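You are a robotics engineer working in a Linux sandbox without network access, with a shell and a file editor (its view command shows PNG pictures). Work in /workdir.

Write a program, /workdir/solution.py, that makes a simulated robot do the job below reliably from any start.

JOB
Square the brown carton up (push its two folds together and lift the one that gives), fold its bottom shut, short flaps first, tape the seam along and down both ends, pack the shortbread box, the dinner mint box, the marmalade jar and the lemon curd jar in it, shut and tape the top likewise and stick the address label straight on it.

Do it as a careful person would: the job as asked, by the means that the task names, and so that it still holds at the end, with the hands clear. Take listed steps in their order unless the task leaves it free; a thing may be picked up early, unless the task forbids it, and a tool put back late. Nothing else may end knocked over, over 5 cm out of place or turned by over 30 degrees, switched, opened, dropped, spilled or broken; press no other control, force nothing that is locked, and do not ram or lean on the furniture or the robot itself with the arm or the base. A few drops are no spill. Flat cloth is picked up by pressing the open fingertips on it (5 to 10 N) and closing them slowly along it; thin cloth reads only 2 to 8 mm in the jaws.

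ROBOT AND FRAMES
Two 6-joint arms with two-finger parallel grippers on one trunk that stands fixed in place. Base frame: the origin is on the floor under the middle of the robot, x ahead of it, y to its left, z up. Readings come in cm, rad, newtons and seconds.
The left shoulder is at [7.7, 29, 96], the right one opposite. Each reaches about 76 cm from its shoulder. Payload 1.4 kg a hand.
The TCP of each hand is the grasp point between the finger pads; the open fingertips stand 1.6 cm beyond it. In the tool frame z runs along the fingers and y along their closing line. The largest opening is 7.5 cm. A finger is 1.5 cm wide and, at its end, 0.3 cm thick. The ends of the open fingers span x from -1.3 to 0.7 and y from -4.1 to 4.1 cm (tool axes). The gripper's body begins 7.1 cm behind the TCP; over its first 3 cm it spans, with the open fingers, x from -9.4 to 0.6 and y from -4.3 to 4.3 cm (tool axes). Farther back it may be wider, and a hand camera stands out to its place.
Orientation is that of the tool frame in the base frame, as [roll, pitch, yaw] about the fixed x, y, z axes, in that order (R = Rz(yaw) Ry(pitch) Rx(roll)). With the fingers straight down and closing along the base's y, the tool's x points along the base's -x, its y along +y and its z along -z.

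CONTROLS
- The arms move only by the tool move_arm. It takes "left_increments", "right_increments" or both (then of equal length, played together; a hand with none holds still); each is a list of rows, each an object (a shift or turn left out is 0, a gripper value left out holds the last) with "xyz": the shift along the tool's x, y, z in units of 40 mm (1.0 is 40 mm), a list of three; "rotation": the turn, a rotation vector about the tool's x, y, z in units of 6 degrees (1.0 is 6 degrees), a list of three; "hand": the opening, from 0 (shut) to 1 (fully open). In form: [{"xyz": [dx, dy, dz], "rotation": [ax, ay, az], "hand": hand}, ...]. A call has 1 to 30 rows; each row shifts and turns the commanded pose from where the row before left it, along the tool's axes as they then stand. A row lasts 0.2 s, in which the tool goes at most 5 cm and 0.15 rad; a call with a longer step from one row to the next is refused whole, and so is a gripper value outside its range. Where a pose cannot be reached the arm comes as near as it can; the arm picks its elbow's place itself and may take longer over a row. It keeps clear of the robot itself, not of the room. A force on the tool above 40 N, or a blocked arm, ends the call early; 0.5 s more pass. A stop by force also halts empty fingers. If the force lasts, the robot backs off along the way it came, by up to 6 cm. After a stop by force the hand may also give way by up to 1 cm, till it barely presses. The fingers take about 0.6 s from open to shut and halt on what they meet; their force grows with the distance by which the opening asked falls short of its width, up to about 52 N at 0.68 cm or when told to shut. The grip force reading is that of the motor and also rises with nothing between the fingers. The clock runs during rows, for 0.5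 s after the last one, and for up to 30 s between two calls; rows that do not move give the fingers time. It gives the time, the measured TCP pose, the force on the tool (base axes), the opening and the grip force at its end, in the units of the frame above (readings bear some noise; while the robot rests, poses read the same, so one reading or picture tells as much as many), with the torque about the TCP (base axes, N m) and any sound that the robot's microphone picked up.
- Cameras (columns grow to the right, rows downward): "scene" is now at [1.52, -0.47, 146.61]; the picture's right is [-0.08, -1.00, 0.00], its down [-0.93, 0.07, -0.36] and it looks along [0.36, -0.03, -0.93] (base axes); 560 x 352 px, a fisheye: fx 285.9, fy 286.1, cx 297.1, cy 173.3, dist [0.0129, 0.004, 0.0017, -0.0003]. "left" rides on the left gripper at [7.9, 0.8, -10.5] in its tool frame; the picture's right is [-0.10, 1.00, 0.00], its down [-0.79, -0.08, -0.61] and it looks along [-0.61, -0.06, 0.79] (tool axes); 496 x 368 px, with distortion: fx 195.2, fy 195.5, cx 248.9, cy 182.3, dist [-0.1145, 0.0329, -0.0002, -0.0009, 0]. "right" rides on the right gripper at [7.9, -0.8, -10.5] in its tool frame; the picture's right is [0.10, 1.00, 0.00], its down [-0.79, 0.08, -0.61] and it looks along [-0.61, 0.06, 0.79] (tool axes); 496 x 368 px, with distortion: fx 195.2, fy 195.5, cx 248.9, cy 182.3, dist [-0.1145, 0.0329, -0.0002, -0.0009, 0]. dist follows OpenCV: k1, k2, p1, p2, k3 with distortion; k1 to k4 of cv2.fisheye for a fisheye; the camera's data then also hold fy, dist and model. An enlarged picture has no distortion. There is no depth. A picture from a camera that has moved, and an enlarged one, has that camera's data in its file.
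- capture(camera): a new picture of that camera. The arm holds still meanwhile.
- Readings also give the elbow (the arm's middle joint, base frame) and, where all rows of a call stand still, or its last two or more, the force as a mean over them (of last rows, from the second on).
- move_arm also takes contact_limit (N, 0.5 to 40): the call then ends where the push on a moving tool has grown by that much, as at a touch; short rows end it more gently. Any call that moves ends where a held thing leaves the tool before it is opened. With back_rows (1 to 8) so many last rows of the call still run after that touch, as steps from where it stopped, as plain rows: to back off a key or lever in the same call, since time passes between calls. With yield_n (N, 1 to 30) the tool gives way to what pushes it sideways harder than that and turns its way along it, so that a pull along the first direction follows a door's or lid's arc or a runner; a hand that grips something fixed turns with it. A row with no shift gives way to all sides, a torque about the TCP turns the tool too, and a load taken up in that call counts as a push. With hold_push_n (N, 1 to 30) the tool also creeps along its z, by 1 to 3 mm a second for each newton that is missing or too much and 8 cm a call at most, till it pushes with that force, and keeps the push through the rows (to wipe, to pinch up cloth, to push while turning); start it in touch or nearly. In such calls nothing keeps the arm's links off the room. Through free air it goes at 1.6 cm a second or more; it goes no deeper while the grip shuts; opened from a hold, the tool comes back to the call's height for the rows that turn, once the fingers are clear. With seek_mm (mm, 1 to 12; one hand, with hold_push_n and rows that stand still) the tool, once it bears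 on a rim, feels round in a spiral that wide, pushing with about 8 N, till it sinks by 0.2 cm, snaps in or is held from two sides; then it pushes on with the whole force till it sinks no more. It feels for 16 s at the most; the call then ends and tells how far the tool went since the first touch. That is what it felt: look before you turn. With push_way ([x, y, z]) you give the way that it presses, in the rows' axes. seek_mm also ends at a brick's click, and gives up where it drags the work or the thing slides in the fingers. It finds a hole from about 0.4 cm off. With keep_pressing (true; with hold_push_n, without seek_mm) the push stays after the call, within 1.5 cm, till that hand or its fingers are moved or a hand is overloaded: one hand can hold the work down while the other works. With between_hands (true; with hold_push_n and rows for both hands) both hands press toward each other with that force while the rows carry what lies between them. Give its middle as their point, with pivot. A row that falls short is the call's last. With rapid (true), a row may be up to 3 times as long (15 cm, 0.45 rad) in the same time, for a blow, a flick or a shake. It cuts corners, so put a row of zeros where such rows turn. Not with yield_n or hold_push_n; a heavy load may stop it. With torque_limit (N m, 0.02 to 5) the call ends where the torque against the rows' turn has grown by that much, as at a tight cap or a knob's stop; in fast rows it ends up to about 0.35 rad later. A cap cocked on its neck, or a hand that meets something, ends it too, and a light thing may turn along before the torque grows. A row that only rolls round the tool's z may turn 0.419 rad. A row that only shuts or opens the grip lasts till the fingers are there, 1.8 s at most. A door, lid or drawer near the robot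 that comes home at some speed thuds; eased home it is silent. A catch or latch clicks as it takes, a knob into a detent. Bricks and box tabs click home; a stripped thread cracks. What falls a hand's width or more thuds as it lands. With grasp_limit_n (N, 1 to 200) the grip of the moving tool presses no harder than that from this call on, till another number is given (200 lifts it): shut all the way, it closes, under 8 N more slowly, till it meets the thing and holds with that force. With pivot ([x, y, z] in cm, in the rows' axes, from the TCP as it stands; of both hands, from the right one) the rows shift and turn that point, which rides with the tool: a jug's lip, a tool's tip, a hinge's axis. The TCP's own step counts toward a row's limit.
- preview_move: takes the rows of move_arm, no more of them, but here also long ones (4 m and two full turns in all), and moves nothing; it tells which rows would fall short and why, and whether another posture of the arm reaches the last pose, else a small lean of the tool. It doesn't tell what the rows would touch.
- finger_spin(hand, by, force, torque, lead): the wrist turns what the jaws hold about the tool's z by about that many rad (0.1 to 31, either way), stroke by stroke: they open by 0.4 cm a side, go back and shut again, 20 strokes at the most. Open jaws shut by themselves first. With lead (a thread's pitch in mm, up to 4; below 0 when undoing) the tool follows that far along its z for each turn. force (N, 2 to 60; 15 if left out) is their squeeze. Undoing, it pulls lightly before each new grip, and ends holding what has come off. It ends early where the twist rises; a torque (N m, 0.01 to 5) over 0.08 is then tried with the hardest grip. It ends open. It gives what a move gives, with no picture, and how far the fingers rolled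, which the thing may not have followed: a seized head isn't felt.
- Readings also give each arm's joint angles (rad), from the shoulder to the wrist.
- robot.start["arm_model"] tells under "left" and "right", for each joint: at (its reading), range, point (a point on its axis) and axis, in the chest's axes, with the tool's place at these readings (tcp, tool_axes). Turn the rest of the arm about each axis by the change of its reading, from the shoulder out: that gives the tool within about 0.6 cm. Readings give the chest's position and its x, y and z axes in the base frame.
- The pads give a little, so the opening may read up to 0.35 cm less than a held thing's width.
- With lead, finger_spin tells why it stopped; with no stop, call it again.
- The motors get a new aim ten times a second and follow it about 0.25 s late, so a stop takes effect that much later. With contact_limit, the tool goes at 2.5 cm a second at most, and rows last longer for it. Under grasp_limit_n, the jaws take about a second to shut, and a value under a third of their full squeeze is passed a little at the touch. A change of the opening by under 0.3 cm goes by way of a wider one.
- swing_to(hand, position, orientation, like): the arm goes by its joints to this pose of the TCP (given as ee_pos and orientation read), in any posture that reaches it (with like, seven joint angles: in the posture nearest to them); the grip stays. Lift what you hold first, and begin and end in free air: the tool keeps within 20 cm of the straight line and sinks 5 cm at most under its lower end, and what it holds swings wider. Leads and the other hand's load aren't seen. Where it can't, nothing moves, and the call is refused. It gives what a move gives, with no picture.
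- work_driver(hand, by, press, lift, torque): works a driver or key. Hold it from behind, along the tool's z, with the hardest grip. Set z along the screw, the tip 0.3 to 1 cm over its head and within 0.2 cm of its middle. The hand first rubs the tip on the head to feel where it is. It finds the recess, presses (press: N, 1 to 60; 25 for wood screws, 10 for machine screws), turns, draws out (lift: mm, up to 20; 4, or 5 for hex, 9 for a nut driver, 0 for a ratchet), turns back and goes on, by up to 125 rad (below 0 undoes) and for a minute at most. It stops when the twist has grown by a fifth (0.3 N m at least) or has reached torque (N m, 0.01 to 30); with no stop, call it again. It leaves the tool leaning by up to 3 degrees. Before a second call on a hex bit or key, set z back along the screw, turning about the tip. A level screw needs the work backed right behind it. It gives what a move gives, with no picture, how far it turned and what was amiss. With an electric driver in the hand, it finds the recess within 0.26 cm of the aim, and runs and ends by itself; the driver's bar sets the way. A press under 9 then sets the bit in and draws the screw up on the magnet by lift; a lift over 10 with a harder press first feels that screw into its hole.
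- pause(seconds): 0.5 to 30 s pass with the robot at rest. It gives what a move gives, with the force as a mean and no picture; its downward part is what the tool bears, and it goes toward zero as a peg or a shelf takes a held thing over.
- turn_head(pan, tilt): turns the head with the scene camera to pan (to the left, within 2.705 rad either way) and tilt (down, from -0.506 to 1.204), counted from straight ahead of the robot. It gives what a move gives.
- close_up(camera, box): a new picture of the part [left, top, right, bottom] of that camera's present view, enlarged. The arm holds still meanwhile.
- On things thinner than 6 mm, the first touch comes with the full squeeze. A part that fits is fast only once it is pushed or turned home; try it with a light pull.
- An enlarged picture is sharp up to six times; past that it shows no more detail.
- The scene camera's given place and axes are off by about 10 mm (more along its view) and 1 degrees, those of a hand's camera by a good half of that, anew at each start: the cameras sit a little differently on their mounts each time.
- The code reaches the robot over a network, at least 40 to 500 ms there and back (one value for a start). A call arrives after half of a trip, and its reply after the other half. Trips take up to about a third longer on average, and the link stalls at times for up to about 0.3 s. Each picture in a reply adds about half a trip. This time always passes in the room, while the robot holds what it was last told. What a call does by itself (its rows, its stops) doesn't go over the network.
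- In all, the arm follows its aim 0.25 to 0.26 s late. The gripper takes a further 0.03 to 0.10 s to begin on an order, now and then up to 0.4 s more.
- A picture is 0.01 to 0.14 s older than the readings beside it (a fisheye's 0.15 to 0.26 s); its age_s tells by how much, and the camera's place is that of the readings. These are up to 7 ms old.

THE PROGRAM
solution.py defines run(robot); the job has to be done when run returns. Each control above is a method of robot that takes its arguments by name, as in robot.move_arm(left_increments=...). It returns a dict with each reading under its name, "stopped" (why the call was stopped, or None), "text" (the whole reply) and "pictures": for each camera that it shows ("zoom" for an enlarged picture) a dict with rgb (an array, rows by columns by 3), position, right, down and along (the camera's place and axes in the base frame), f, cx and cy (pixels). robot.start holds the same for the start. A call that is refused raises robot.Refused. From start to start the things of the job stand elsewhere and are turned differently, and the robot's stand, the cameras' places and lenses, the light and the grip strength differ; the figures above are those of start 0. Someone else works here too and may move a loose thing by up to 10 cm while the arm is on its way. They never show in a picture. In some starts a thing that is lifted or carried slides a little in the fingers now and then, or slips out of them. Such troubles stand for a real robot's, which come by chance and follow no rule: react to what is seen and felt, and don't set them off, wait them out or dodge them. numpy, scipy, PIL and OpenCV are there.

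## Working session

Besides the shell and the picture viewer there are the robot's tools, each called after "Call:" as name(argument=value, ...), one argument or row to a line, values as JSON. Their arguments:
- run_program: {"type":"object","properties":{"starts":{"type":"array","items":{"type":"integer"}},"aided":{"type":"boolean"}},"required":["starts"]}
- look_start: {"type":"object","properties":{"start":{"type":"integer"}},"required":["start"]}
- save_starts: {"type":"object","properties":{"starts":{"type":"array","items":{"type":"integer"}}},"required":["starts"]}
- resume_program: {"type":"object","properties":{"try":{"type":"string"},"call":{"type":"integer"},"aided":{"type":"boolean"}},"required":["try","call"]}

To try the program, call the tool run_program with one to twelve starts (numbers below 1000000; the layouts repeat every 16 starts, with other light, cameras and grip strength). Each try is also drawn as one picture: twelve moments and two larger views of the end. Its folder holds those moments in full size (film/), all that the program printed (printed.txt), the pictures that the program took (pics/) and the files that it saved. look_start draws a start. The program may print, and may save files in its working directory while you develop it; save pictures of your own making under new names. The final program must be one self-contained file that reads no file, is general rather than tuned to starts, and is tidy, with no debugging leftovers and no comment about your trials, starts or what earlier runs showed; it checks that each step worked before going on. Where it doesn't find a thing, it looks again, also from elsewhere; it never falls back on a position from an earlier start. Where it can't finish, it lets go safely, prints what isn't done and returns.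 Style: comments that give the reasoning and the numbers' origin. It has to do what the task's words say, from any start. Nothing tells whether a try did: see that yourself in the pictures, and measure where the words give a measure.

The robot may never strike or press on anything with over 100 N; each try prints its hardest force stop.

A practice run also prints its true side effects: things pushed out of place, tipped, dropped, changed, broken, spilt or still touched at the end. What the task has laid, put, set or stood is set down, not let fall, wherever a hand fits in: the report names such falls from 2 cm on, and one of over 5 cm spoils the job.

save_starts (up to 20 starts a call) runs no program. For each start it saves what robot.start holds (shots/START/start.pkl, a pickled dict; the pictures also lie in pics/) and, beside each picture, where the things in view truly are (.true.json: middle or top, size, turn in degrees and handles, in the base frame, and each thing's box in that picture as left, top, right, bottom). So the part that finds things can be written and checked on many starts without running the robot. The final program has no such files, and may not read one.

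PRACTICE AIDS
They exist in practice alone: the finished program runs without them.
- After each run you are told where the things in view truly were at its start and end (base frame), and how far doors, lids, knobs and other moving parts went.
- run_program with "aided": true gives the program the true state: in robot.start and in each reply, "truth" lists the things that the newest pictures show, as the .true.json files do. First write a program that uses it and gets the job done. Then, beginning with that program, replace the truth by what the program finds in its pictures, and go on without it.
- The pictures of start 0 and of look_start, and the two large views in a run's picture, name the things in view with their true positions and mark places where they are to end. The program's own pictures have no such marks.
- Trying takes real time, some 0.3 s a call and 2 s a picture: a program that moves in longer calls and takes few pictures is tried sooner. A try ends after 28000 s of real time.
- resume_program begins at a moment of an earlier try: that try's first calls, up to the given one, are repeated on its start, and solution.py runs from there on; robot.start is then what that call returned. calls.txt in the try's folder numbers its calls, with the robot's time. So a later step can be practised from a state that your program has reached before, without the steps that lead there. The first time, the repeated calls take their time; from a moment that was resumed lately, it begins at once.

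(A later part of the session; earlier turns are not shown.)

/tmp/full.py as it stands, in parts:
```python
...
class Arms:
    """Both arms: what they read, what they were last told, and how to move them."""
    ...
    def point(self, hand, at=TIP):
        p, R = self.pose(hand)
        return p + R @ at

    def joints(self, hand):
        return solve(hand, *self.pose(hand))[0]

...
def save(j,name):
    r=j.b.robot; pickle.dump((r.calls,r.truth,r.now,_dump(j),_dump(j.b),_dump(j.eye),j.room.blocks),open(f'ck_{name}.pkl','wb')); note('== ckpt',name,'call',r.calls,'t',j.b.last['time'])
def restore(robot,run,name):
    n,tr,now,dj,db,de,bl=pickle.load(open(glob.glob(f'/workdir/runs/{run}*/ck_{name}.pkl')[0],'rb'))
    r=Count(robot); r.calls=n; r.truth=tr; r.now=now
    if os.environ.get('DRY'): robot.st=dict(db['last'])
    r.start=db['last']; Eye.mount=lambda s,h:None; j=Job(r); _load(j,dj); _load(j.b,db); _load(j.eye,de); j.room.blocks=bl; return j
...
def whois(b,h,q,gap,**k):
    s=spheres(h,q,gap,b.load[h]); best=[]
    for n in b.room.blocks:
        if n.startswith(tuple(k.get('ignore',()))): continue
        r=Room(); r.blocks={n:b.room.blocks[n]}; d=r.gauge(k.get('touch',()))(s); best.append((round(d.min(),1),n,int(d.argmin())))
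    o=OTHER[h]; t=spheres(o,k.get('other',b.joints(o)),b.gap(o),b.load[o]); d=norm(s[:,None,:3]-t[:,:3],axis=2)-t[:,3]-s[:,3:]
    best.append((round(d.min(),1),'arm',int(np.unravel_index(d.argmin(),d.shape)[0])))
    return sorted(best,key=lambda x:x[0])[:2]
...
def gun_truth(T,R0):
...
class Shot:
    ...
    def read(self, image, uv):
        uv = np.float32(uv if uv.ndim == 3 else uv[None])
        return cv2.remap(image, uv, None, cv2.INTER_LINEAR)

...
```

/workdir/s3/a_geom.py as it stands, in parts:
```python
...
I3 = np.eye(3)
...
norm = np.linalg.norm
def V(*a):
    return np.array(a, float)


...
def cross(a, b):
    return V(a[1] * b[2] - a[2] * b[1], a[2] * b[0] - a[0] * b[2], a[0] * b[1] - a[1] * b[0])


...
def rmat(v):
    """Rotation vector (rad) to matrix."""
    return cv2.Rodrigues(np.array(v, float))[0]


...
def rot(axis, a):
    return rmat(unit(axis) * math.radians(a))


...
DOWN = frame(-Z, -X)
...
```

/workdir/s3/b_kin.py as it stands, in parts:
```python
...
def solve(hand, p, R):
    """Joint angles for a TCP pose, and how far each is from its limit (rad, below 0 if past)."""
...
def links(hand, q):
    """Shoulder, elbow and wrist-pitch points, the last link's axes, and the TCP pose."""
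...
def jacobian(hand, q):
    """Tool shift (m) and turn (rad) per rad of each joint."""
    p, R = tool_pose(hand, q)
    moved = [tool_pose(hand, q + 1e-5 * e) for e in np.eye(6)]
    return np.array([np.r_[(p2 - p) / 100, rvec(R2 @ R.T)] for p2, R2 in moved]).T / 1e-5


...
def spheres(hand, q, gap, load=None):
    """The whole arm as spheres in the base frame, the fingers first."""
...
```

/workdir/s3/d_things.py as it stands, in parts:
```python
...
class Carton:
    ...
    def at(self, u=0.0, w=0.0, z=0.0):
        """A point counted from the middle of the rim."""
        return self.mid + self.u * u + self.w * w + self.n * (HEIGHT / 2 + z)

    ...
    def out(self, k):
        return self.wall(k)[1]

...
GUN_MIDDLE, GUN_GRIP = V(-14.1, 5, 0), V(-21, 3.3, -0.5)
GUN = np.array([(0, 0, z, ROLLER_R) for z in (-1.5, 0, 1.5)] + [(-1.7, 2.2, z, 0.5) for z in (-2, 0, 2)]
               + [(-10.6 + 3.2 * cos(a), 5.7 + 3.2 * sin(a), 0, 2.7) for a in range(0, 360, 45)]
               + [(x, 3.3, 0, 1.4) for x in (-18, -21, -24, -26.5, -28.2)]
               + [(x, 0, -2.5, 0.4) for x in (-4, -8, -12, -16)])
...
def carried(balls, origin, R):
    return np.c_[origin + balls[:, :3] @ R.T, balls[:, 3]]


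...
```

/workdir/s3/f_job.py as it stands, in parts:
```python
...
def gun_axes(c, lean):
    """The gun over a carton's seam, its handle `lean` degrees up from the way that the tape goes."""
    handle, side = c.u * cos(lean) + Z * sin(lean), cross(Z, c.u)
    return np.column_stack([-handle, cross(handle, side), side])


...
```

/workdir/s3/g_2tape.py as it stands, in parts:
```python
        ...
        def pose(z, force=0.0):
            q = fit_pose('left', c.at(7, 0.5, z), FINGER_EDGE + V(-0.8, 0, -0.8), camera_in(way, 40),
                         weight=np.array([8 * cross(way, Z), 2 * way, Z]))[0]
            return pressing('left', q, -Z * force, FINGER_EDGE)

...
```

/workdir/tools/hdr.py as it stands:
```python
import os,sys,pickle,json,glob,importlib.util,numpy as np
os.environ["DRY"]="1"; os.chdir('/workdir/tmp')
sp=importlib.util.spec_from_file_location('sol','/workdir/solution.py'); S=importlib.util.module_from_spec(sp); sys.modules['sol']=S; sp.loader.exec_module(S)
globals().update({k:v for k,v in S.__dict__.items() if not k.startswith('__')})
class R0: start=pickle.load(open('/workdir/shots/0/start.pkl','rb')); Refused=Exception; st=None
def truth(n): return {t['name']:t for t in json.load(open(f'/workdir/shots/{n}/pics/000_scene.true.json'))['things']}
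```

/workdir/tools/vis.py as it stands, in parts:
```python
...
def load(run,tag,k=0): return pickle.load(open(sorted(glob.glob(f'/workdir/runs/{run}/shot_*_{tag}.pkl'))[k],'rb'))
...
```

View /workdir/tmp/v.png

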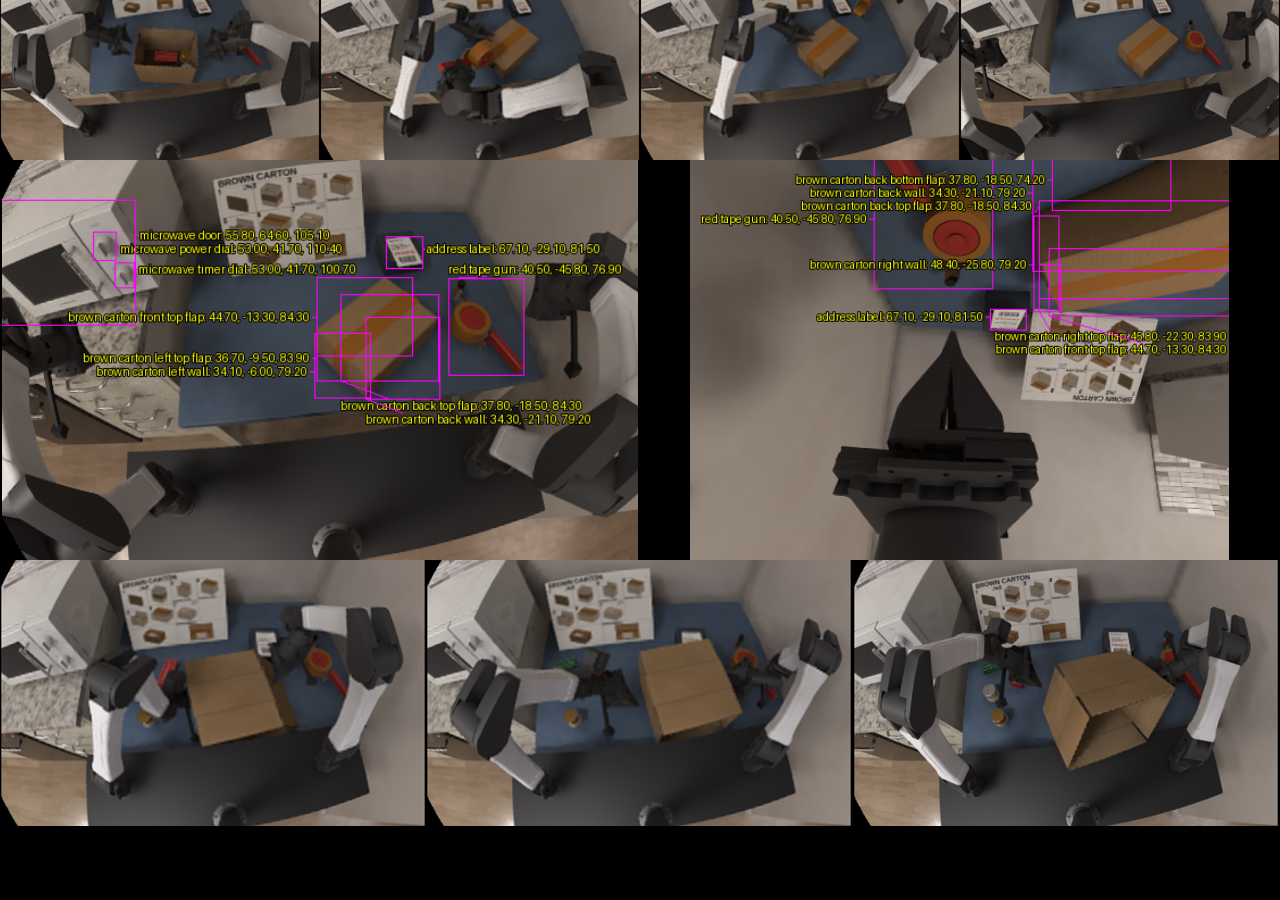

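```bash
cd /workdir; cat > tmp/q.py <<'E'
exec(open('/workdir/tools/hdr.py').read())
for run,call in (('080_start44',437),('080_start44',441),('080_start49',433),('080_start35',317),('080_start46',None)):
    if call is None: continue
    j=restore(R0(),run,11); b=j.b
    pic,now,last,blocks=pickle.load(open(glob.glob(f'/workdir/runs/{run}/shot_{call}_*.pkl')[0],'rb'))
    b.last=last; b.room.blocks=blocks; q=b.joints('right')
    print(run,call,whois(b,'right',q,2.2),'slack',np.round(solve('right',*b.pose('right'))[1]*100),'F',last['right_force'],last['left_force'],last['right_torque'])
    g=gun_truth(now,gun_axes(j.c,43))
    if g:
        G=carried(GUN,g[0],g[1]); L=spheres('left',b.joints('left'),3)
        d=norm(G[:,None,:3]-L[:,:3],axis=2)-G[:,3:]-L[:,3]; print('  gun-left',d.min(),np.unravel_index(d.argmin(),d.shape),'roller',(g[0]-j.c.at())@np.column_stack([j.c.u,j.c.w,Z]),'lean',math.degrees(math.asin(-g[1][2,0])), 'side',g[1][:,2]*10)
    print('  ',last['right_joint angles'],last['left_joint angles'])
E
python3 tmp/q.py; grep -a "^carried" runs/0{74,77,80}_start*/log.txt | awk -F: '!s[$1]++' | sed 's#runs/##;s#/log.txt:carried##;s/array//g;s/bot.*//;s/  */ /g'; grep -a -m3 "^carry\|^carried" runs/080_start49/log.txt | cut -c1-130
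```

```text
080_start44 437 [(6.0, 'arm', 15), (8.5, 'deck', 56)] slack [176. 159.  73.  89.  49. 142.] F [0.0, -5.5, 3.2] [3.5, -2.0, 15.4] [0.88, 0.24, 0.31]
  gun-left 4.446327591924346 (0, 7) roller [13.2  1.2  1.3] lean 43.40153209078131 side [-9.1 -3.9 -1.1]
   [1.257, 0.066, 0.0, 2.337, -0.67, 2.615, -0.641] [0.536, 1.306, 0.0, 0.756, 0.559, 0.518, 1.957]
080_start44 441 [(5.8, 'arm', 15), (8.2, 'deck', 56)] slack [175. 160.  78. 103.  44. 151.] F [-0.6, -6.6, 1.2] [1.5, -2.8, 15.1] [0.82, 0.1, 0.32]
  gun-left 5.400561478809658 (18, 62) roller [13.8 -0.2  1. ] lean 44.64446155876466 side [-9.3 -3.6 -0.7]
   [1.272, 0.068, 0.0, 2.281, -0.524, 2.67, -0.545] [0.536, 1.306, 0.0, 0.756, 0.559, 0.518, 1.957]
080_start49 433 [(0.2, 'pole', 66), (1.6, 'arm', 5)] slack [136. 155.  78. 129.  54. 141.] F [-0.8, -1.9, -1.6] [-0.4, 1.2, 23.2] [0.34, 0.37, 0.16]
  gun-left 0.3118864908078933 (18, 68) roller [13.6  0.1  0.1] lean 37.85111094833704 side [-6.3 -7.7  0.5]
   [1.662, 0.518, 0.0, 1.676, -0.264, 2.566, -0.651] [0.066, 0.873, 0.0, 1.686, 1.035, 0.442, 1.157]
080_start35 317 [(5.9, 'deck', 56), (6.6, 'pole', 57)] slack [158. 165.  83. 121.  55. 160.] F [1.4, 4.8, -4.2] [-1.7, 0.8, 20.4] [0.31, 0.24, 0.02]
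  gun-left 5.670384841384852 (18, 71) roller [14.9 -0.7 -1.7] lean 45.507153314689326 side [-8.2 -5.7  0.2]
   [1.435, 0.115, 0.0, 2.224, -0.332, 2.559, -0.463] [0.447, 1.295, 0.0, 0.763, 1.182, 0.422, 1.536]
074_start12 [([ 1.6, 11.8, 0.2]), ([ -1.7, -12.2, 0.1])] | C[32.4, -10.9, 88.3] y-99.0 t90 wall 91 
074_start17 [([ 0.9, 12.1, 0.3]), ([ -1.1, -12.3, 0.6])] | C[36.2, 0.5, 74.2] y-96.0 t0 wall 84 
074_start18 [([ 1.4, 11.8, 0.2]), ([ -1.6, -12.3, -0. ])] | C[34.3, -17.7, 87.6] y-95.0 t90 wall 89 
074_start19 [([ 0.9, 10.7, 1. ]), ([ -1.2, -10.4, 1.2])] | C[33.1, -7.6, 87.6] y-68.0 t90 wall 57 
074_start22 [([ 0.5, 12. , 0.3]), ([ -0.3, -12.4, -0.1])] | CNone yNone tNone wall 87 
074_start23 [([ 1. , 11.5, 0.2]), ([ -1.2, -11. , 0.7])] | C[34.2, -7.6, 87.7] y-74.0 t90 wall 65 
074_start24 [([ 0.9, 12. , 1. ]), ([ -0.8, -12.6, 0.3])] | C[33.7, -5.6, 87.6] y-87.0 t90 wall 80 
074_start25 [([ 0.6, 12. , 0.4]), ([ -0.1, -12.6, 0.2])] | C[33.1, -7.9, 88.0] y-88.0 t90 wall 84 
077_start17 [([ 0.9, 12.1, 0.6]), ([ -0.8, -12.3, 0.5])] | C[36.2, 0.0, 74.2] y-95.0 t0 wall 88 
077_start26 [([ 1.7, 12.2, 1.7]), ([ -1.2, -12.4, 2.3])] | C[30.3, -7.3, 89.1] y-99.0 t88 wall 96 
077_start27 [([ 0.4, 11.7, 3.5]), ([ -0. , -12.4, 1.9])] | C[31.4, -7.7, 89.6] y-87.0 t90 wall 83 
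077_start28 [([ 1.4, 12. , 3. ]), ([ -1.6, -12.2, 2.1])] | C[32.8, -11.1, 91.0] y-95.0 t89 wall 89 
077_start29 [([-0. , 11.6, 3.3]), ([ 0.1, -12.7, 1.4])] | C[29.2, -7.9, 89.7] y-86.0 t91 wall 80 
077_start31 [([ 1.7, 11.8, 2.8]), ([ -1.8, -12.1, 1.8])] | C[29.8, -11.4, 89.2] y-100.0 t90 wall 95 
077_start32 [([ 1. , 12.1, 2.3]), ([ -1.1, -12. , 2. ])] | C[32.2, -8.2, 89.4] y-100.0 t89 wall 102 
077_start36 [([ 0.2, 11.1, 3.6]), ([ 0.2, -12.4, 2.1])] | C[33.4, -6.3, 86.7] y-82.0 t67 wall 64 
077_start37 [([ 1.7, 12. , 1.8]), ([ -1.2, -12.3, 2.3])] | C[24.8, -7.4, 90.4] y-95.0 t89 wall 90 
080_start20 [([ 0.8, 12.5, 2.4]), ([ -0. , -12.6, 2.3])] | C[23.8, -4.0, 89.7] y-92.0 t89 wall 92 
080_start33 [([-0.5, 10.6, 4.7]), ([ 1. , -12.3, 3.7])] | C[25.0, -6.4, 86.4] y-74.0 t63 wall 60 
080_start34 [([ 2. , 12.1, 2.6]), ([ -1.7, -12.4, 2.1])] | C[23.6, -5.4, 89.4] y-99.0 t88 wall 95 
080_start35 [([ 1.4, 12.4, 1.5]), ([ -0.5, -12.5, 2.9])] | C[29.1, -7.5, 88.8] y-96.0 t88 wall 91 
080_start38 [([ 1.1, 11.9, 2.8]), ([ -0.4, -12.4, 2. ])] | C[29.7, -7.9, 89.5] y-95.0 t90 wall 93 
080_start39 [([ 1.7, 12.1, 2.5]), ([ -1. , -12.5, 2.5])] | C[29.7, -7.8, 89.9] y-97.0 t89 wall 93 
080_start40 [([ 1.5, 11.9, 3. ]), ([ -0.7, -12.9, 2. ])] | C[28.8, -10.1, 88.9] y-92.0 t90 wall 87 
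080_start41 [([ 0.9, 12. , 2.9]), ([ -0.3, -12.7, 2.1])] | C[31.9, -8.2, 89.7] y-93.0 t91 wall 92 
080_start44 [([ 1.9, 11.8, 3.3]), ([ -1.4, -12.3, 2.2])] | C[32.5, -11.3, 91.0] y-97.0 t90 wall 92 
080_start46 [([ 0.5, 11.9, 2.5]), ([ 0.4, -12.2, 3.2])] | C[32.4, -8.0, 90.7] y-86.0 t89 wall 87 
080_start48 [([ 1. , 11.3, 2.8]), ([ -1. , -10.5, 3.6])] | C[29.3, -10.2, 87.1] y-111.0 t70 wall 123 
080_start49 [([0.7, 9.4, 4.5]), ([ -0.2, -11. , 3.5])] | C[30.8, -3.3, 74.2] y-81.0 t0 wall 74 
carry [34.  -8.  87.6] 87 0.14 [0, 7.5]
carried [array([0.7, 9.4, 4.5]), array([ -0.2, -11. ,   3.5])] | C[30.8, -3.3, 74.2] y-81.0 t0 wall 74 bot 1 -0 nan 0 top 1 1 nan 
carry [ 34.  -14.   87.6] 87 0.13 [0, 7.5]
```

```bash
cd /workdir; cat > tmp/q.py <<'E'
exec(open('/workdir/tools/hdr.py').read())
np.set_printoptions(precision=2)
def show(run,call):
    pic,now,last,blocks=pickle.load(open(glob.glob(f'/workdir/runs/{run}/shot_{call:03d}_*.pkl')[0],'rb'))
    b=Arms(R0()); b.last=last; q=b.joints('right'); p,R=b.pose('right')
    t=now.get('red tape gun'); 
    if not t: return
    W=-Z*4.4; r=(V(*t['centre'])-p)*1.4/100
    tau=jacobian('right',q).T@np.r_[V(*last['right_force'])-W,V(*last['right_torque'])-cross(r,W)]
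    print(run,call,'q',q,'tau',tau)
import re
for f in sorted(glob.glob('/workdir/runs/080_start*/log.txt')+glob.glob('/workdir/runs/077_start28/log.txt')):
    for m in re.finditer(r'roll (\d+) \[14.  -0.9 (\d+). \] (\[.*\])',open(f).read()):
        print(m[2],m[3],end=' '); show(f.split('/')[3],int(m[1])+1)
show('080_start44',439); show('080_start44',441)
E
python3 tmp/q.py
```

```text
43 [14.3  0.2 -0.8] 077_start28 181 q [ 1.37  0.01  2.07 -0.24  2.47 -0.68] tau [-0.07 -1.14 -1.16 -0.4   0.04 -0.15]
43 [13.8  0.3  1. ] 077_start28 512 q [ 1.23  0.07  2.33 -0.66  2.58 -0.64] tau [-1.99 -2.52 -1.66 -0.91  0.67  0.08]
43 [13.7  0.2 -0.6] 080_start20 175 q [ 1.5   0.01  2.03 -0.13  2.58 -0.53] tau [-0.07 -0.72 -1.09 -0.42 -0.07 -0.03]
43 [13.6  0.  -0.5] 080_start20 325 q [ 1.59  0.18  2.17 -0.35  2.7  -0.44] tau [ 0.9  -1.25 -1.14 -0.31  0.04 -0.12]
43 [14.1 -0.3 -0.6] 080_start34 144 q [ 1.48 -0.01  2.01 -0.01  2.62 -0.42] tau [ 0.4  -0.76 -1.27 -0.46 -0.16 -0.06]
43 [13.9 -0.4 -0.7] 080_start34 329 q [ 1.56  0.11  2.16 -0.13  2.69 -0.27] tau [-0.78 -0.37  0.59  0.34  0.48 -0.14]
43 [14.  -0.1 -0.7] 080_start35 132 q [ 1.47  0.01  1.98  0.06  2.61 -0.42] tau [-1.55 -0.02  1.49  0.79  0.7  -0.09]
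43 [13.8 -0.1 -0.8] 080_start35 317 q [ 1.44  0.12  2.22 -0.33  2.56 -0.46] tau [ 0.47  0.13 -1.16 -0.49 -0.66  0.1 ]
43 [13.8 -0.2 -0.9] 080_start35 367 q [ 1.42  0.11  2.23 -0.32  2.53 -0.45] tau [-0.29 -0.68 -0.32 -0.01  0.26 -0.22]
43 [14.1 -0.  -0.8] 080_start35 417 q [ 1.42  0.1   2.22 -0.29  2.53 -0.44] tau [-0.   -0.78 -0.58 -0.16  0.17 -0.08]
43 [14.   0.  -0.6] 080_start38 176 q [ 1.47  0.    1.97  0.02  2.57 -0.44] tau [ 0.16 -0.58 -0.63 -0.18 -0.03 -0.08]
43 [13.9  0.2 -0.5] 080_start38 382 q [ 1.5   0.33  2.07 -0.63  2.28 -0.66] tau [-0.06 -1.18 -0.72 -0.28  0.13 -0.13]
43 [13.7  0.  -0.8] 080_start39 146 q [ 1.45  0.04  2.   -0.08  2.62 -0.47] tau [-0.48 -0.96 -0.21  0.06  0.44 -0.1 ]
43 [13.9  0.2 -0.8] 080_start39 308 q [ 1.43  0.13  2.23 -0.36  2.62 -0.42] tau [-0.26 -0.86 -0.53 -0.11  0.28 -0.15]
43 [13.9  0.1 -0.6] 080_start40 141 q [ 1.5  -0.08  2.11 -0.14  2.51 -0.51] tau [-0.07  0.04 -0.02  0.02 -0.04 -0.01]
43 [13.9 -0.2 -0.7] 080_start40 340 q [ 1.57  0.08  2.22 -0.17  2.7  -0.26] tau [-1.62 -0.03  1.43  0.64  0.69 -0.15]
43 [14.2  0.5 -0.3] 080_start41 176 q [ 1.39 -0.07  2.2  -0.41  2.4  -0.72] tau [ 0.11 -1.11 -1.28 -0.46 -0.08 -0.2 ]
43 [12.9  0.4  2.2] 080_start44 165 q [ 1.35  0.01  2.05 -0.29  2.51 -0.78] tau [-0.09 -1.79 -1.44 -0.2   0.39 -0.9 ]
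43 [14.   0.4  0.9] 080_start44 437 q [ 1.26  0.07  2.34 -0.67  2.61 -0.64] tau [-1.15 -3.52 -2.01 -1.15  0.77  0.1 ]
43 [14.2  0.7  0.8] 080_start44 493 q [ 1.24  0.04  2.34 -0.62  2.56 -0.62] tau [-0.66 -3.1  -1.81 -1.04  0.58  0.11]
43 [14.3  1.   0.8] 080_start44 550 q [ 1.23  0.04  2.33 -0.6   2.55 -0.59] tau [-1.25 -2.83 -1.2  -0.85  0.84  0.15]
43 [14.3  0.1 -0.6] 080_start46 157 q [ 1.37  0.02  2.1  -0.37  2.46 -0.7 ] tau [ 0.07 -0.6  -0.88 -0.29 -0.14 -0.12]
43 [14.6  0.5 -0.8] 080_start46 316 q [ 1.35  0.15  2.36 -0.75  2.47 -0.69] tau [-0.03 -0.86 -0.55 -0.21  0.1  -0.16]
43 [13.8 -0.1 -0.6] 080_start48 199 q [ 1.36  0.02  2.07 -0.27  2.48 -0.72] tau [-0.16 -0.72 -0.68 -0.23  0.1  -0.06]
46 [13.7 -0.2 -0.6] 080_start49 212 q [ 1.64  0.12  1.93 -0.21  2.56 -0.64] tau [ 0.14 -0.71 -0.68 -0.18 -0.01 -0.17]
43 [13.9 -0.6 -0.4] 080_start49 433 q [ 1.66  0.52  1.68 -0.26  2.56 -0.65] tau [ 0.37 -1.48 -0.7  -0.21  0.18 -0.1 ]
43 [13.7 -0.8 -0.8] 080_start49 485 q [ 1.66  0.51  1.81 -0.47  2.52 -0.69] tau [-2.26 -0.49  1.8   0.71  1.5  -0.28]
43 [13.7 -0.5 -0.9] 080_start49 535 q [ 1.65  0.5   1.82 -0.48  2.51 -0.69] tau [ 0.51  1.02 -0.35 -0.17 -0.7   0.16]
080_start44 439 q [ 1.26  0.05  2.3  -0.55  2.63 -0.56] tau [-0.67 -2.21 -0.85 -0.54  0.69  0.05]
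080_start44 441 q [ 1.27  0.07  2.28 -0.53  2.67 -0.55] tau [-1.21 -2.85 -1.04 -0.66  0.97  0.04]
```

```bash
cd /workdir; cat > tmp/q.py <<'E'
exec(open('/workdir/tools/hdr.py').read())
np.set_printoptions(precision=2)
for run,call in (('080_start44',437),('080_start44',441),('080_start44',493),('077_start28',512),('080_start44',165)):
    j=restore(R0(),run,11 if call>300 else 4); c=j.c
    pic,now,last,blocks=pickle.load(open(glob.glob(f'/workdir/runs/{run}/shot_{call:03d}_*.pkl')[0],'rb'))
    b=j.b; b.last=last; q=b.joints('right'); p,R=b.pose('right'); t=now.get('red tape gun')
    W=-Z*4.4; r=(V(*t['centre'])-p)*1.4/100; J=jacobian('right',q)
    tau=J.T@np.r_[V(*last['right_force'])-W,V(*last['right_torque'])-cross(r,W)]-V(0,-.8,-.8,-.3,0,-.1)
    g=gun_truth(now,gun_axes(c,43)); G=carried(GUN,g[0],g[1]); A=spheres('right',q,2.2); out=[]
    for n,P in [(f'gun{k}',G[k,:3]) for k in (0,2,4,6,8,10,12,14,18,19,22)]+[(f'arm{k}',A[k,:3]) for k in (0,15,31,48,56)]:
        d=(P-p)/100; M=J.T@np.vstack([I3,np.column_stack([cross(d,e) for e in I3])]); w=V(1,1,1,2.5,2.5,4)
        F=np.linalg.lstsq(M*w[:,None],tau*w,rcond=None)[0]; out.append((round(norm((M@F-tau)*w),2),n,F@np.column_stack([c.u,c.w,Z])))
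    print(run,call,sorted(out,key=lambda o:o[0])[:4], 'left',last['left_force'],(b.point('left')-c.at())@np.column_stack([c.u,c.w,Z]))
    L=spheres('left',b.joints('left'),3); d=norm(G[:,None,:3]-L[:57,:3],axis=2)-G[:,3:]-L[:57,3]; print('   gun-left hand',d.min(),np.unravel_index(d.argmin(),d.shape))
pic=pickle.load(open(glob.glob('/workdir/runs/080_start44/shot_441_*.pkl')[0],'rb'))[0]
from PIL import Image
a=Image.fromarray(np.uint8(pic['rgb'])); w=a.width; a=a.crop((0,int(w*.2),int(w*.8),int(w*.95))).resize((760,712))
pic=pickle.load(open(glob.glob('/workdir/runs/080_start46/shot_316_*.pkl')[0],'rb'))[0]
b=Image.fromarray(np.uint8(pic['rgb'])); w=b.width; b=b.crop((0,int(w*.2),int(w*.8),int(w*.95))).resize((760,712))
o=Image.new('RGB',(1520,712)); o.paste(a,(0,0)); o.paste(b,(760,0)); o.point(lambda v:255*(v/255)**.6).save('/workdir/tmp/v.png')
E
python3 tmp/q.py
```

```text
080_start44 437 [(0.35, 'gun18', array([-4.2 , -2.64,  5.66])), (0.49, 'arm31', array([-5.08, -2.82,  5.41])), (0.52, 'arm15', array([-5.74, -3.04,  5.46])), (1.28, 'arm48', array([-6.82, -3.37,  7.42]))] left [3.5, -2.0, 15.4] [4.42 6.48 1.7 ]
   gun-left hand 4.446327591924346 (0, 7)
080_start44 441 [(0.2, 'gun18', array([-5.12, -3.93,  3.54])), (0.62, 'arm15', array([-7.07, -4.45,  3.32])), (0.95, 'arm31', array([-5.86, -3.83,  2.74])), (1.28, 'arm48', array([-8.26, -4.82,  4.68]))] left [1.5, -2.8, 15.1] [4.42 6.48 1.7 ]
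   gun-left hand 5.964491265903164 (0, 7)
080_start44 493 [(0.18, 'arm31', array([-3.83, -3.25,  4.54])), (0.34, 'arm15', array([-4.38, -3.22,  4.72])), (0.48, 'gun18', array([-3.03, -2.88,  4.79])), (1.16, 'arm48', array([-4.87, -3.28,  6.25]))] left [-1.6, -1.8, 14.7] [4.36 6.54 1.75]
   gun-left hand 4.7308980921841925 (0, 7)
077_start28 512 [(0.21, 'arm15', array([-5.39,  0.57,  3.64])), (0.42, 'arm31', array([-5.49,  0.57,  3.64])), (0.43, 'gun18', array([-4.59,  0.91,  3.76])), (1.11, 'arm48', array([-7.03,  0.18,  4.92]))] left [2.5, -1.8, 16.8] [4.57 6.42 1.6 ]
   gun-left hand 4.419807349723552 (0, 7)
080_start44 165 [(0.13, 'gun2', array([-0.41, -0.78,  3.66])), (0.28, 'gun4', array([-0.59, -0.76,  3.6 ])), (0.32, 'gun0', array([-0.59, -0.77,  3.53])), (0.69, 'gun19', array([-1.01, -0.91,  3.58]))] left [-1.6, 0.6, 14.8] [4.49 6.42 1.42]
   gun-left hand 3.989621221780748 (0, 4)
```

View /workdir/tmp/v.png

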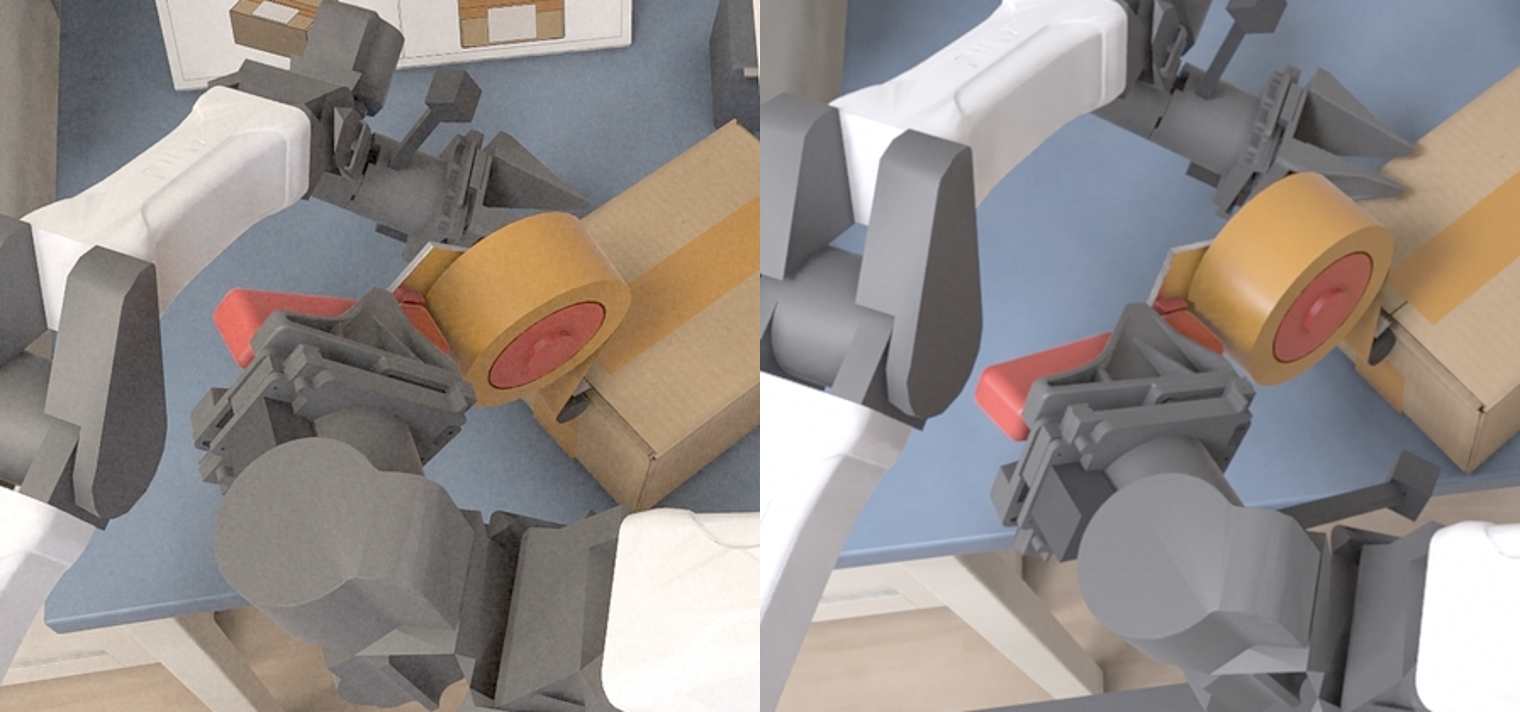

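```bash
cd /workdir; cat > tmp/q.py <<'E'
exec(open('/workdir/tools/hdr.py').read())
import re
for f in sorted(glob.glob('/workdir/runs/080_start*/log.txt')+glob.glob('/workdir/runs/077_start*/log.txt')):
    for m in re.finditer(r'roll (\d+) \[14.  -0.9 (\d+). \] (\[.*\])',open(f).read()):
        run,call=f.split('/')[3],int(m[1])+1
        pic,now,last,blocks=pickle.load(open(glob.glob(f'/workdir/runs/{run}/shot_{call:03d}_*.pkl')[0],'rb'))
        b=Arms(R0()); b.last=last; t=now.get('red tape gun')
        if not t or 'handles' not in t: continue
        p,R=b.pose('right'); G=R@(rot(Y,-12)@rot(Z,180)@DOWN).T; end=p+G@(V(-29.4,3.3,0)-GUN_GRIP)
        q=b.joints('left'); sh,el,kn,*_=links('left',q)
        F=rmat((0,0,-q[0]))@rmat((0,q[1]+q[2]-math.pi/2,0))
        print(run[2:],call,m[2],m[3],'end in forearm frame',(end-el)@F, 'mid',blocks['box wall far'][0][:2])
E
python3 tmp/q.py | sort -t'[' -k3 | cut -c1-120
```

```text
0_start49 535 43 [13.7 -0.5 -0.9] end in forearm frame [ -2.   -4.3 -18. ] mid [43.7  8.4]
0_start49 485 43 [13.7 -0.8 -0.8] end in forearm frame [ -2.4  -4.2 -18.2] mid [43.7  8.4]
0_start49 433 43 [13.9 -0.6 -0.4] end in forearm frame [ -3.3  -3.3 -17.2] mid [43.7  8.4]
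0_start38 382 43 [13.9  0.2 -0.5] end in forearm frame [ -4.   -8.5 -12.3] mid [50.   8.7]
0_start40 141 43 [13.9  0.1 -0.6] end in forearm frame [ -4.9 -11.5   1.5] mid [47.  -9.2]
0_start41 176 43 [14.2  0.5 -0.3] end in forearm frame [ -5.  -10.6   5.9] mid [ 51.6 -10.9]
7_start29 372 43 [13.5 -0.1 -0.6] end in forearm frame [ -5.1  -7.5 -11. ] mid [49.5  5.6]
0_start40 340 43 [13.9 -0.2 -0.7] end in forearm frame [ -6.3 -10.   -1.3] mid [ 42.3 -14.3]
0_start44 437 43 [14.   0.4  0.9] end in forearm frame [ 1.9 -8.6  7.3] mid [ 52.4 -18.5]
0_start44 493 43 [14.2  0.7  0.8] end in forearm frame [ 2.  -8.6  7.4] mid [ 52.4 -18.5]
7_start28 512 43 [13.8  0.3  1. ] end in forearm frame [ 2.4 -8.6  7.4] mid [ 52.9 -18. ]
0_start44 550 43 [14.3  1.   0.8] end in forearm frame [ 2.4 -8.6  7.5] mid [ 52.4 -18.4]
7_start31 340 43 [13.6 -0.1 -0.6] end in forearm frame [-1.5 -9.3  2.5] mid [ 49.5 -15.8]
7_start26 308 43 [13.9  0.1 -0.8] end in forearm frame [-1.6 -8.8  1.8] mid [ 49.4 -15.8]
0_start46 316 43 [14.6  0.5 -0.8] end in forearm frame [-2.7 -9.   1.1] mid [ 51.6 -13.3]
0_start48 199 43 [13.8 -0.1 -0.6] end in forearm frame [-3.  -8.4  5.7] mid [ 51.9 -11.7]
0_start44 165 43 [12.9  0.4  2.2] end in forearm frame [-3.1 -8.5  7.6] mid [ 52.1 -12.1]
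0_start39 308 43 [13.9  0.2 -0.8] end in forearm frame [-3.3 -8.7  0.8] mid [ 47.5 -13.6]
7_start32 163 43 [13.8  0.  -0.5] end in forearm frame [-3.4 -8.8  6.1] mid [ 51.8 -11.7]
7_start32 374 43 [13.8 -0.1 -0.5] end in forearm frame [-3.5 -8.8  0.5] mid [ 51.4 -11.4]
7_start28 181 43 [14.3  0.2 -0.8] end in forearm frame [-3.6 -9.   5.5] mid [ 52.  -11.2]
0_start20 325 43 [13.6  0.  -0.5] end in forearm frame [-3.7 -9.9 -7.4] mid [43.3 -8.8]
0_start46 157 43 [14.3  0.1 -0.6] end in forearm frame [-4.  -8.7  5.7] mid [ 51.8 -11.1]
0_start39 146 43 [13.7  0.  -0.8] end in forearm frame [-4.2 -8.8  5. ] mid [ 48.  -11.4]
7_start36 452 43 [13.3  0.1 -0.9] end in forearm frame [-4.4 -8.7 -6.3] mid [43.2 -9.5]
0_start35 367 43 [13.8 -0.2 -0.9] end in forearm frame [-4.4 -9.5 -0. ] mid [ 48.3 -10.8]
0_start35 417 43 [14.1 -0.  -0.8] end in forearm frame [-4.5 -9.4  0.3] mid [ 48.3 -10.9]
0_start49 212 46 [13.7 -0.2 -0.6] end in forearm frame [-4.5 -9.8 -6.7] mid [43.8 -0.4]
7_start27 295 43 [13.9  0.  -0.6] end in forearm frame [-4.6 -9.7 -8.3] mid [49.5  0.1]
7_start26 144 43 [13.7  0.1 -0.6] end in forearm frame [-4.7 -8.2  5.3] mid [ 48.  -11.7]
0_start35 317 43 [13.8 -0.1 -0.8] end in forearm frame [-4.8 -9.4 -0. ] mid [ 48.3 -10.8]
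0_start35 132 43 [14.  -0.1 -0.7] end in forearm frame [-5.2 -9.4  4.8] mid [ 47.1 -11.6]
7_start29 156 43 [13.9 -0.  -0.9] end in forearm frame [-5.2 -9.4  4.8] mid [ 47.9 -12.1]
0_start34 329 43 [13.9 -0.4 -0.7] end in forearm frame [-5.3 -9.9 -3.5] mid [ 43.8 -11.9]
7_start27 142 43 [13.8  0.2 -0.7] end in forearm frame [-5.4 -9.4  5.1] mid [ 47.3 -11.2]
7_start36 269 43 [13.6  0.1 -0.7] end in forearm frame [-5.7 -9.7  2.6] mid [47.  -9.6]
0_start38 176 43 [14.   0.  -0.6] end in forearm frame [-5.9 -9.1  5.9] mid [ 47.9 -11.5]
0_start34 144 43 [14.1 -0.3 -0.6] end in forearm frame [-5.9 -9.8  5.5] mid [ 47.3 -11.7]
7_start31 166 43 [13.8 -0.1 -0.7] end in forearm frame [-6.  -9.4  5.6] mid [ 48.1 -11.2]
0_start20 175 43 [13.7  0.2 -0.6] end in forearm frame [-6.2 -9.8  2.2] mid [46.8 -9.2]
7_start37 146 43 [14.4  0.3 -1. ] end in forearm frame [-6.6 -9.6  5.1] mid [ 47.7 -11.7]
7_start37 357 43 [13.9 -0.  -0.8] end in forearm frame [-8.  -6.8 -1.6] mid [51.  -3.1]
```

```bash
cd /workdir; wc -l s3/*.py; cat tools/mk3.sh; cat tools/dryc.sh; cat s3/run.py
```

```text
    89 s3/a_geom.py
   188 s3/b_kin.py
   201 s3/c_motion.py
   128 s3/d_things.py
   109 s3/dev.py
   206 s3/e_1see.py
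   221 s3/e_2eye.py
    17 s3/e_3dry.py
    64 s3/e_truth.py
   555 s3/f_job.py
    67 s3/g_1flaps.py
   220 s3/g_2tape.py
   220 s3/g_3pack.py
   115 s3/g_4label.py
    31 s3/run.py
  2431 total
#!/bin/bash
cd /workdir; cat s3/a_geom.py s3/b_kin.py s3/c_motion.py s3/d_things.py s3/dev.py s3/e_1see.py s3/e_2eye.py s3/e_3dry.py s3/f_job.py s3/g_*.py s3/run.py 2>/dev/null > solution.py; python3 -m py_compile solution.py
#!/bin/bash
G=${G:-'^carry\|packer\|^place\|^work [0-2-]'} /workdir/tools/dryall.sh "$@" | awk '/^#/{printf "\n"} {printf "%s; ",$0}' | sed 's/place /P /g;s/shortbread box/S/g;s/dinner mint box/M/g;s/marmalade jar/J1/g;s/lemon curd jar/J2/g;s/ 7[57]\.[0-9]\]/]/g;s/ 77 \?\]/]/g;s/carry/c/g;s/ 8[27]\.[68]\]/]/g;s/ 79.3\]/]/g;s/\[7.5, 7.5\]/TT/g;s/\[7.5, 0\]/Tp/g;s/\[0, 7.5\]/pT/g;s/\[0, 0\]/pp/g;s/ 88 / /g'; echo; date


UPTO = 99
def run(robot, begin=0):
    job = Job(Count(robot)) if not begin else restore(robot, *begin)
    steps = [('find the things', job.survey),
             ('square the carton up', job.square_up),
             ('stand it on its top', lambda: job.attempt(job.stand_up)),
             ('fold the bottom shut', lambda: job.fold_flaps(135)),
             ('turn the tape gun round', lambda: job.attempt(job.turn_gun)),
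             ('tape the bottom', lambda: job.attempt(job.tape)),
             ('turn the carton over', job.turn_over),
             *[(f'pack the {name}', lambda name=name: job.attempt(job.pack, name, tries=4)) for name in SLOTS],
             ('fold the top shut', lambda: job.fold_flaps(117)),
             ('tape the top', lambda: job.attempt(job.tape)),
             ('put the tape gun back', lambda: job.attempt(job.put_gun_back)),
             ('stick the label on', job.stick_label)]
    steps = steps[:UPTO + 1]
    if begin: steps = steps[begin[1] + 1:]
    for k, (_, step) in enumerate(steps):
        try:
            step()
            save(job, k + (begin[1] + 1 if begin else 0))
        except Exception as trouble:
            import traceback; note('FAILED' if isinstance(trouble, Failed) else 'CRASH', trouble if isinstance(trouble, Failed) else traceback.format_exc()[-900:])
            print(f'Stopped because {trouble}. Not done: ' + ', '.join(name for name, _ in steps[k:]))
            with suppress(Failed, robot.Refused):
                job.let_go()
            return
    note('DONE')
    print('The carton is packed, taped and labelled.')
```

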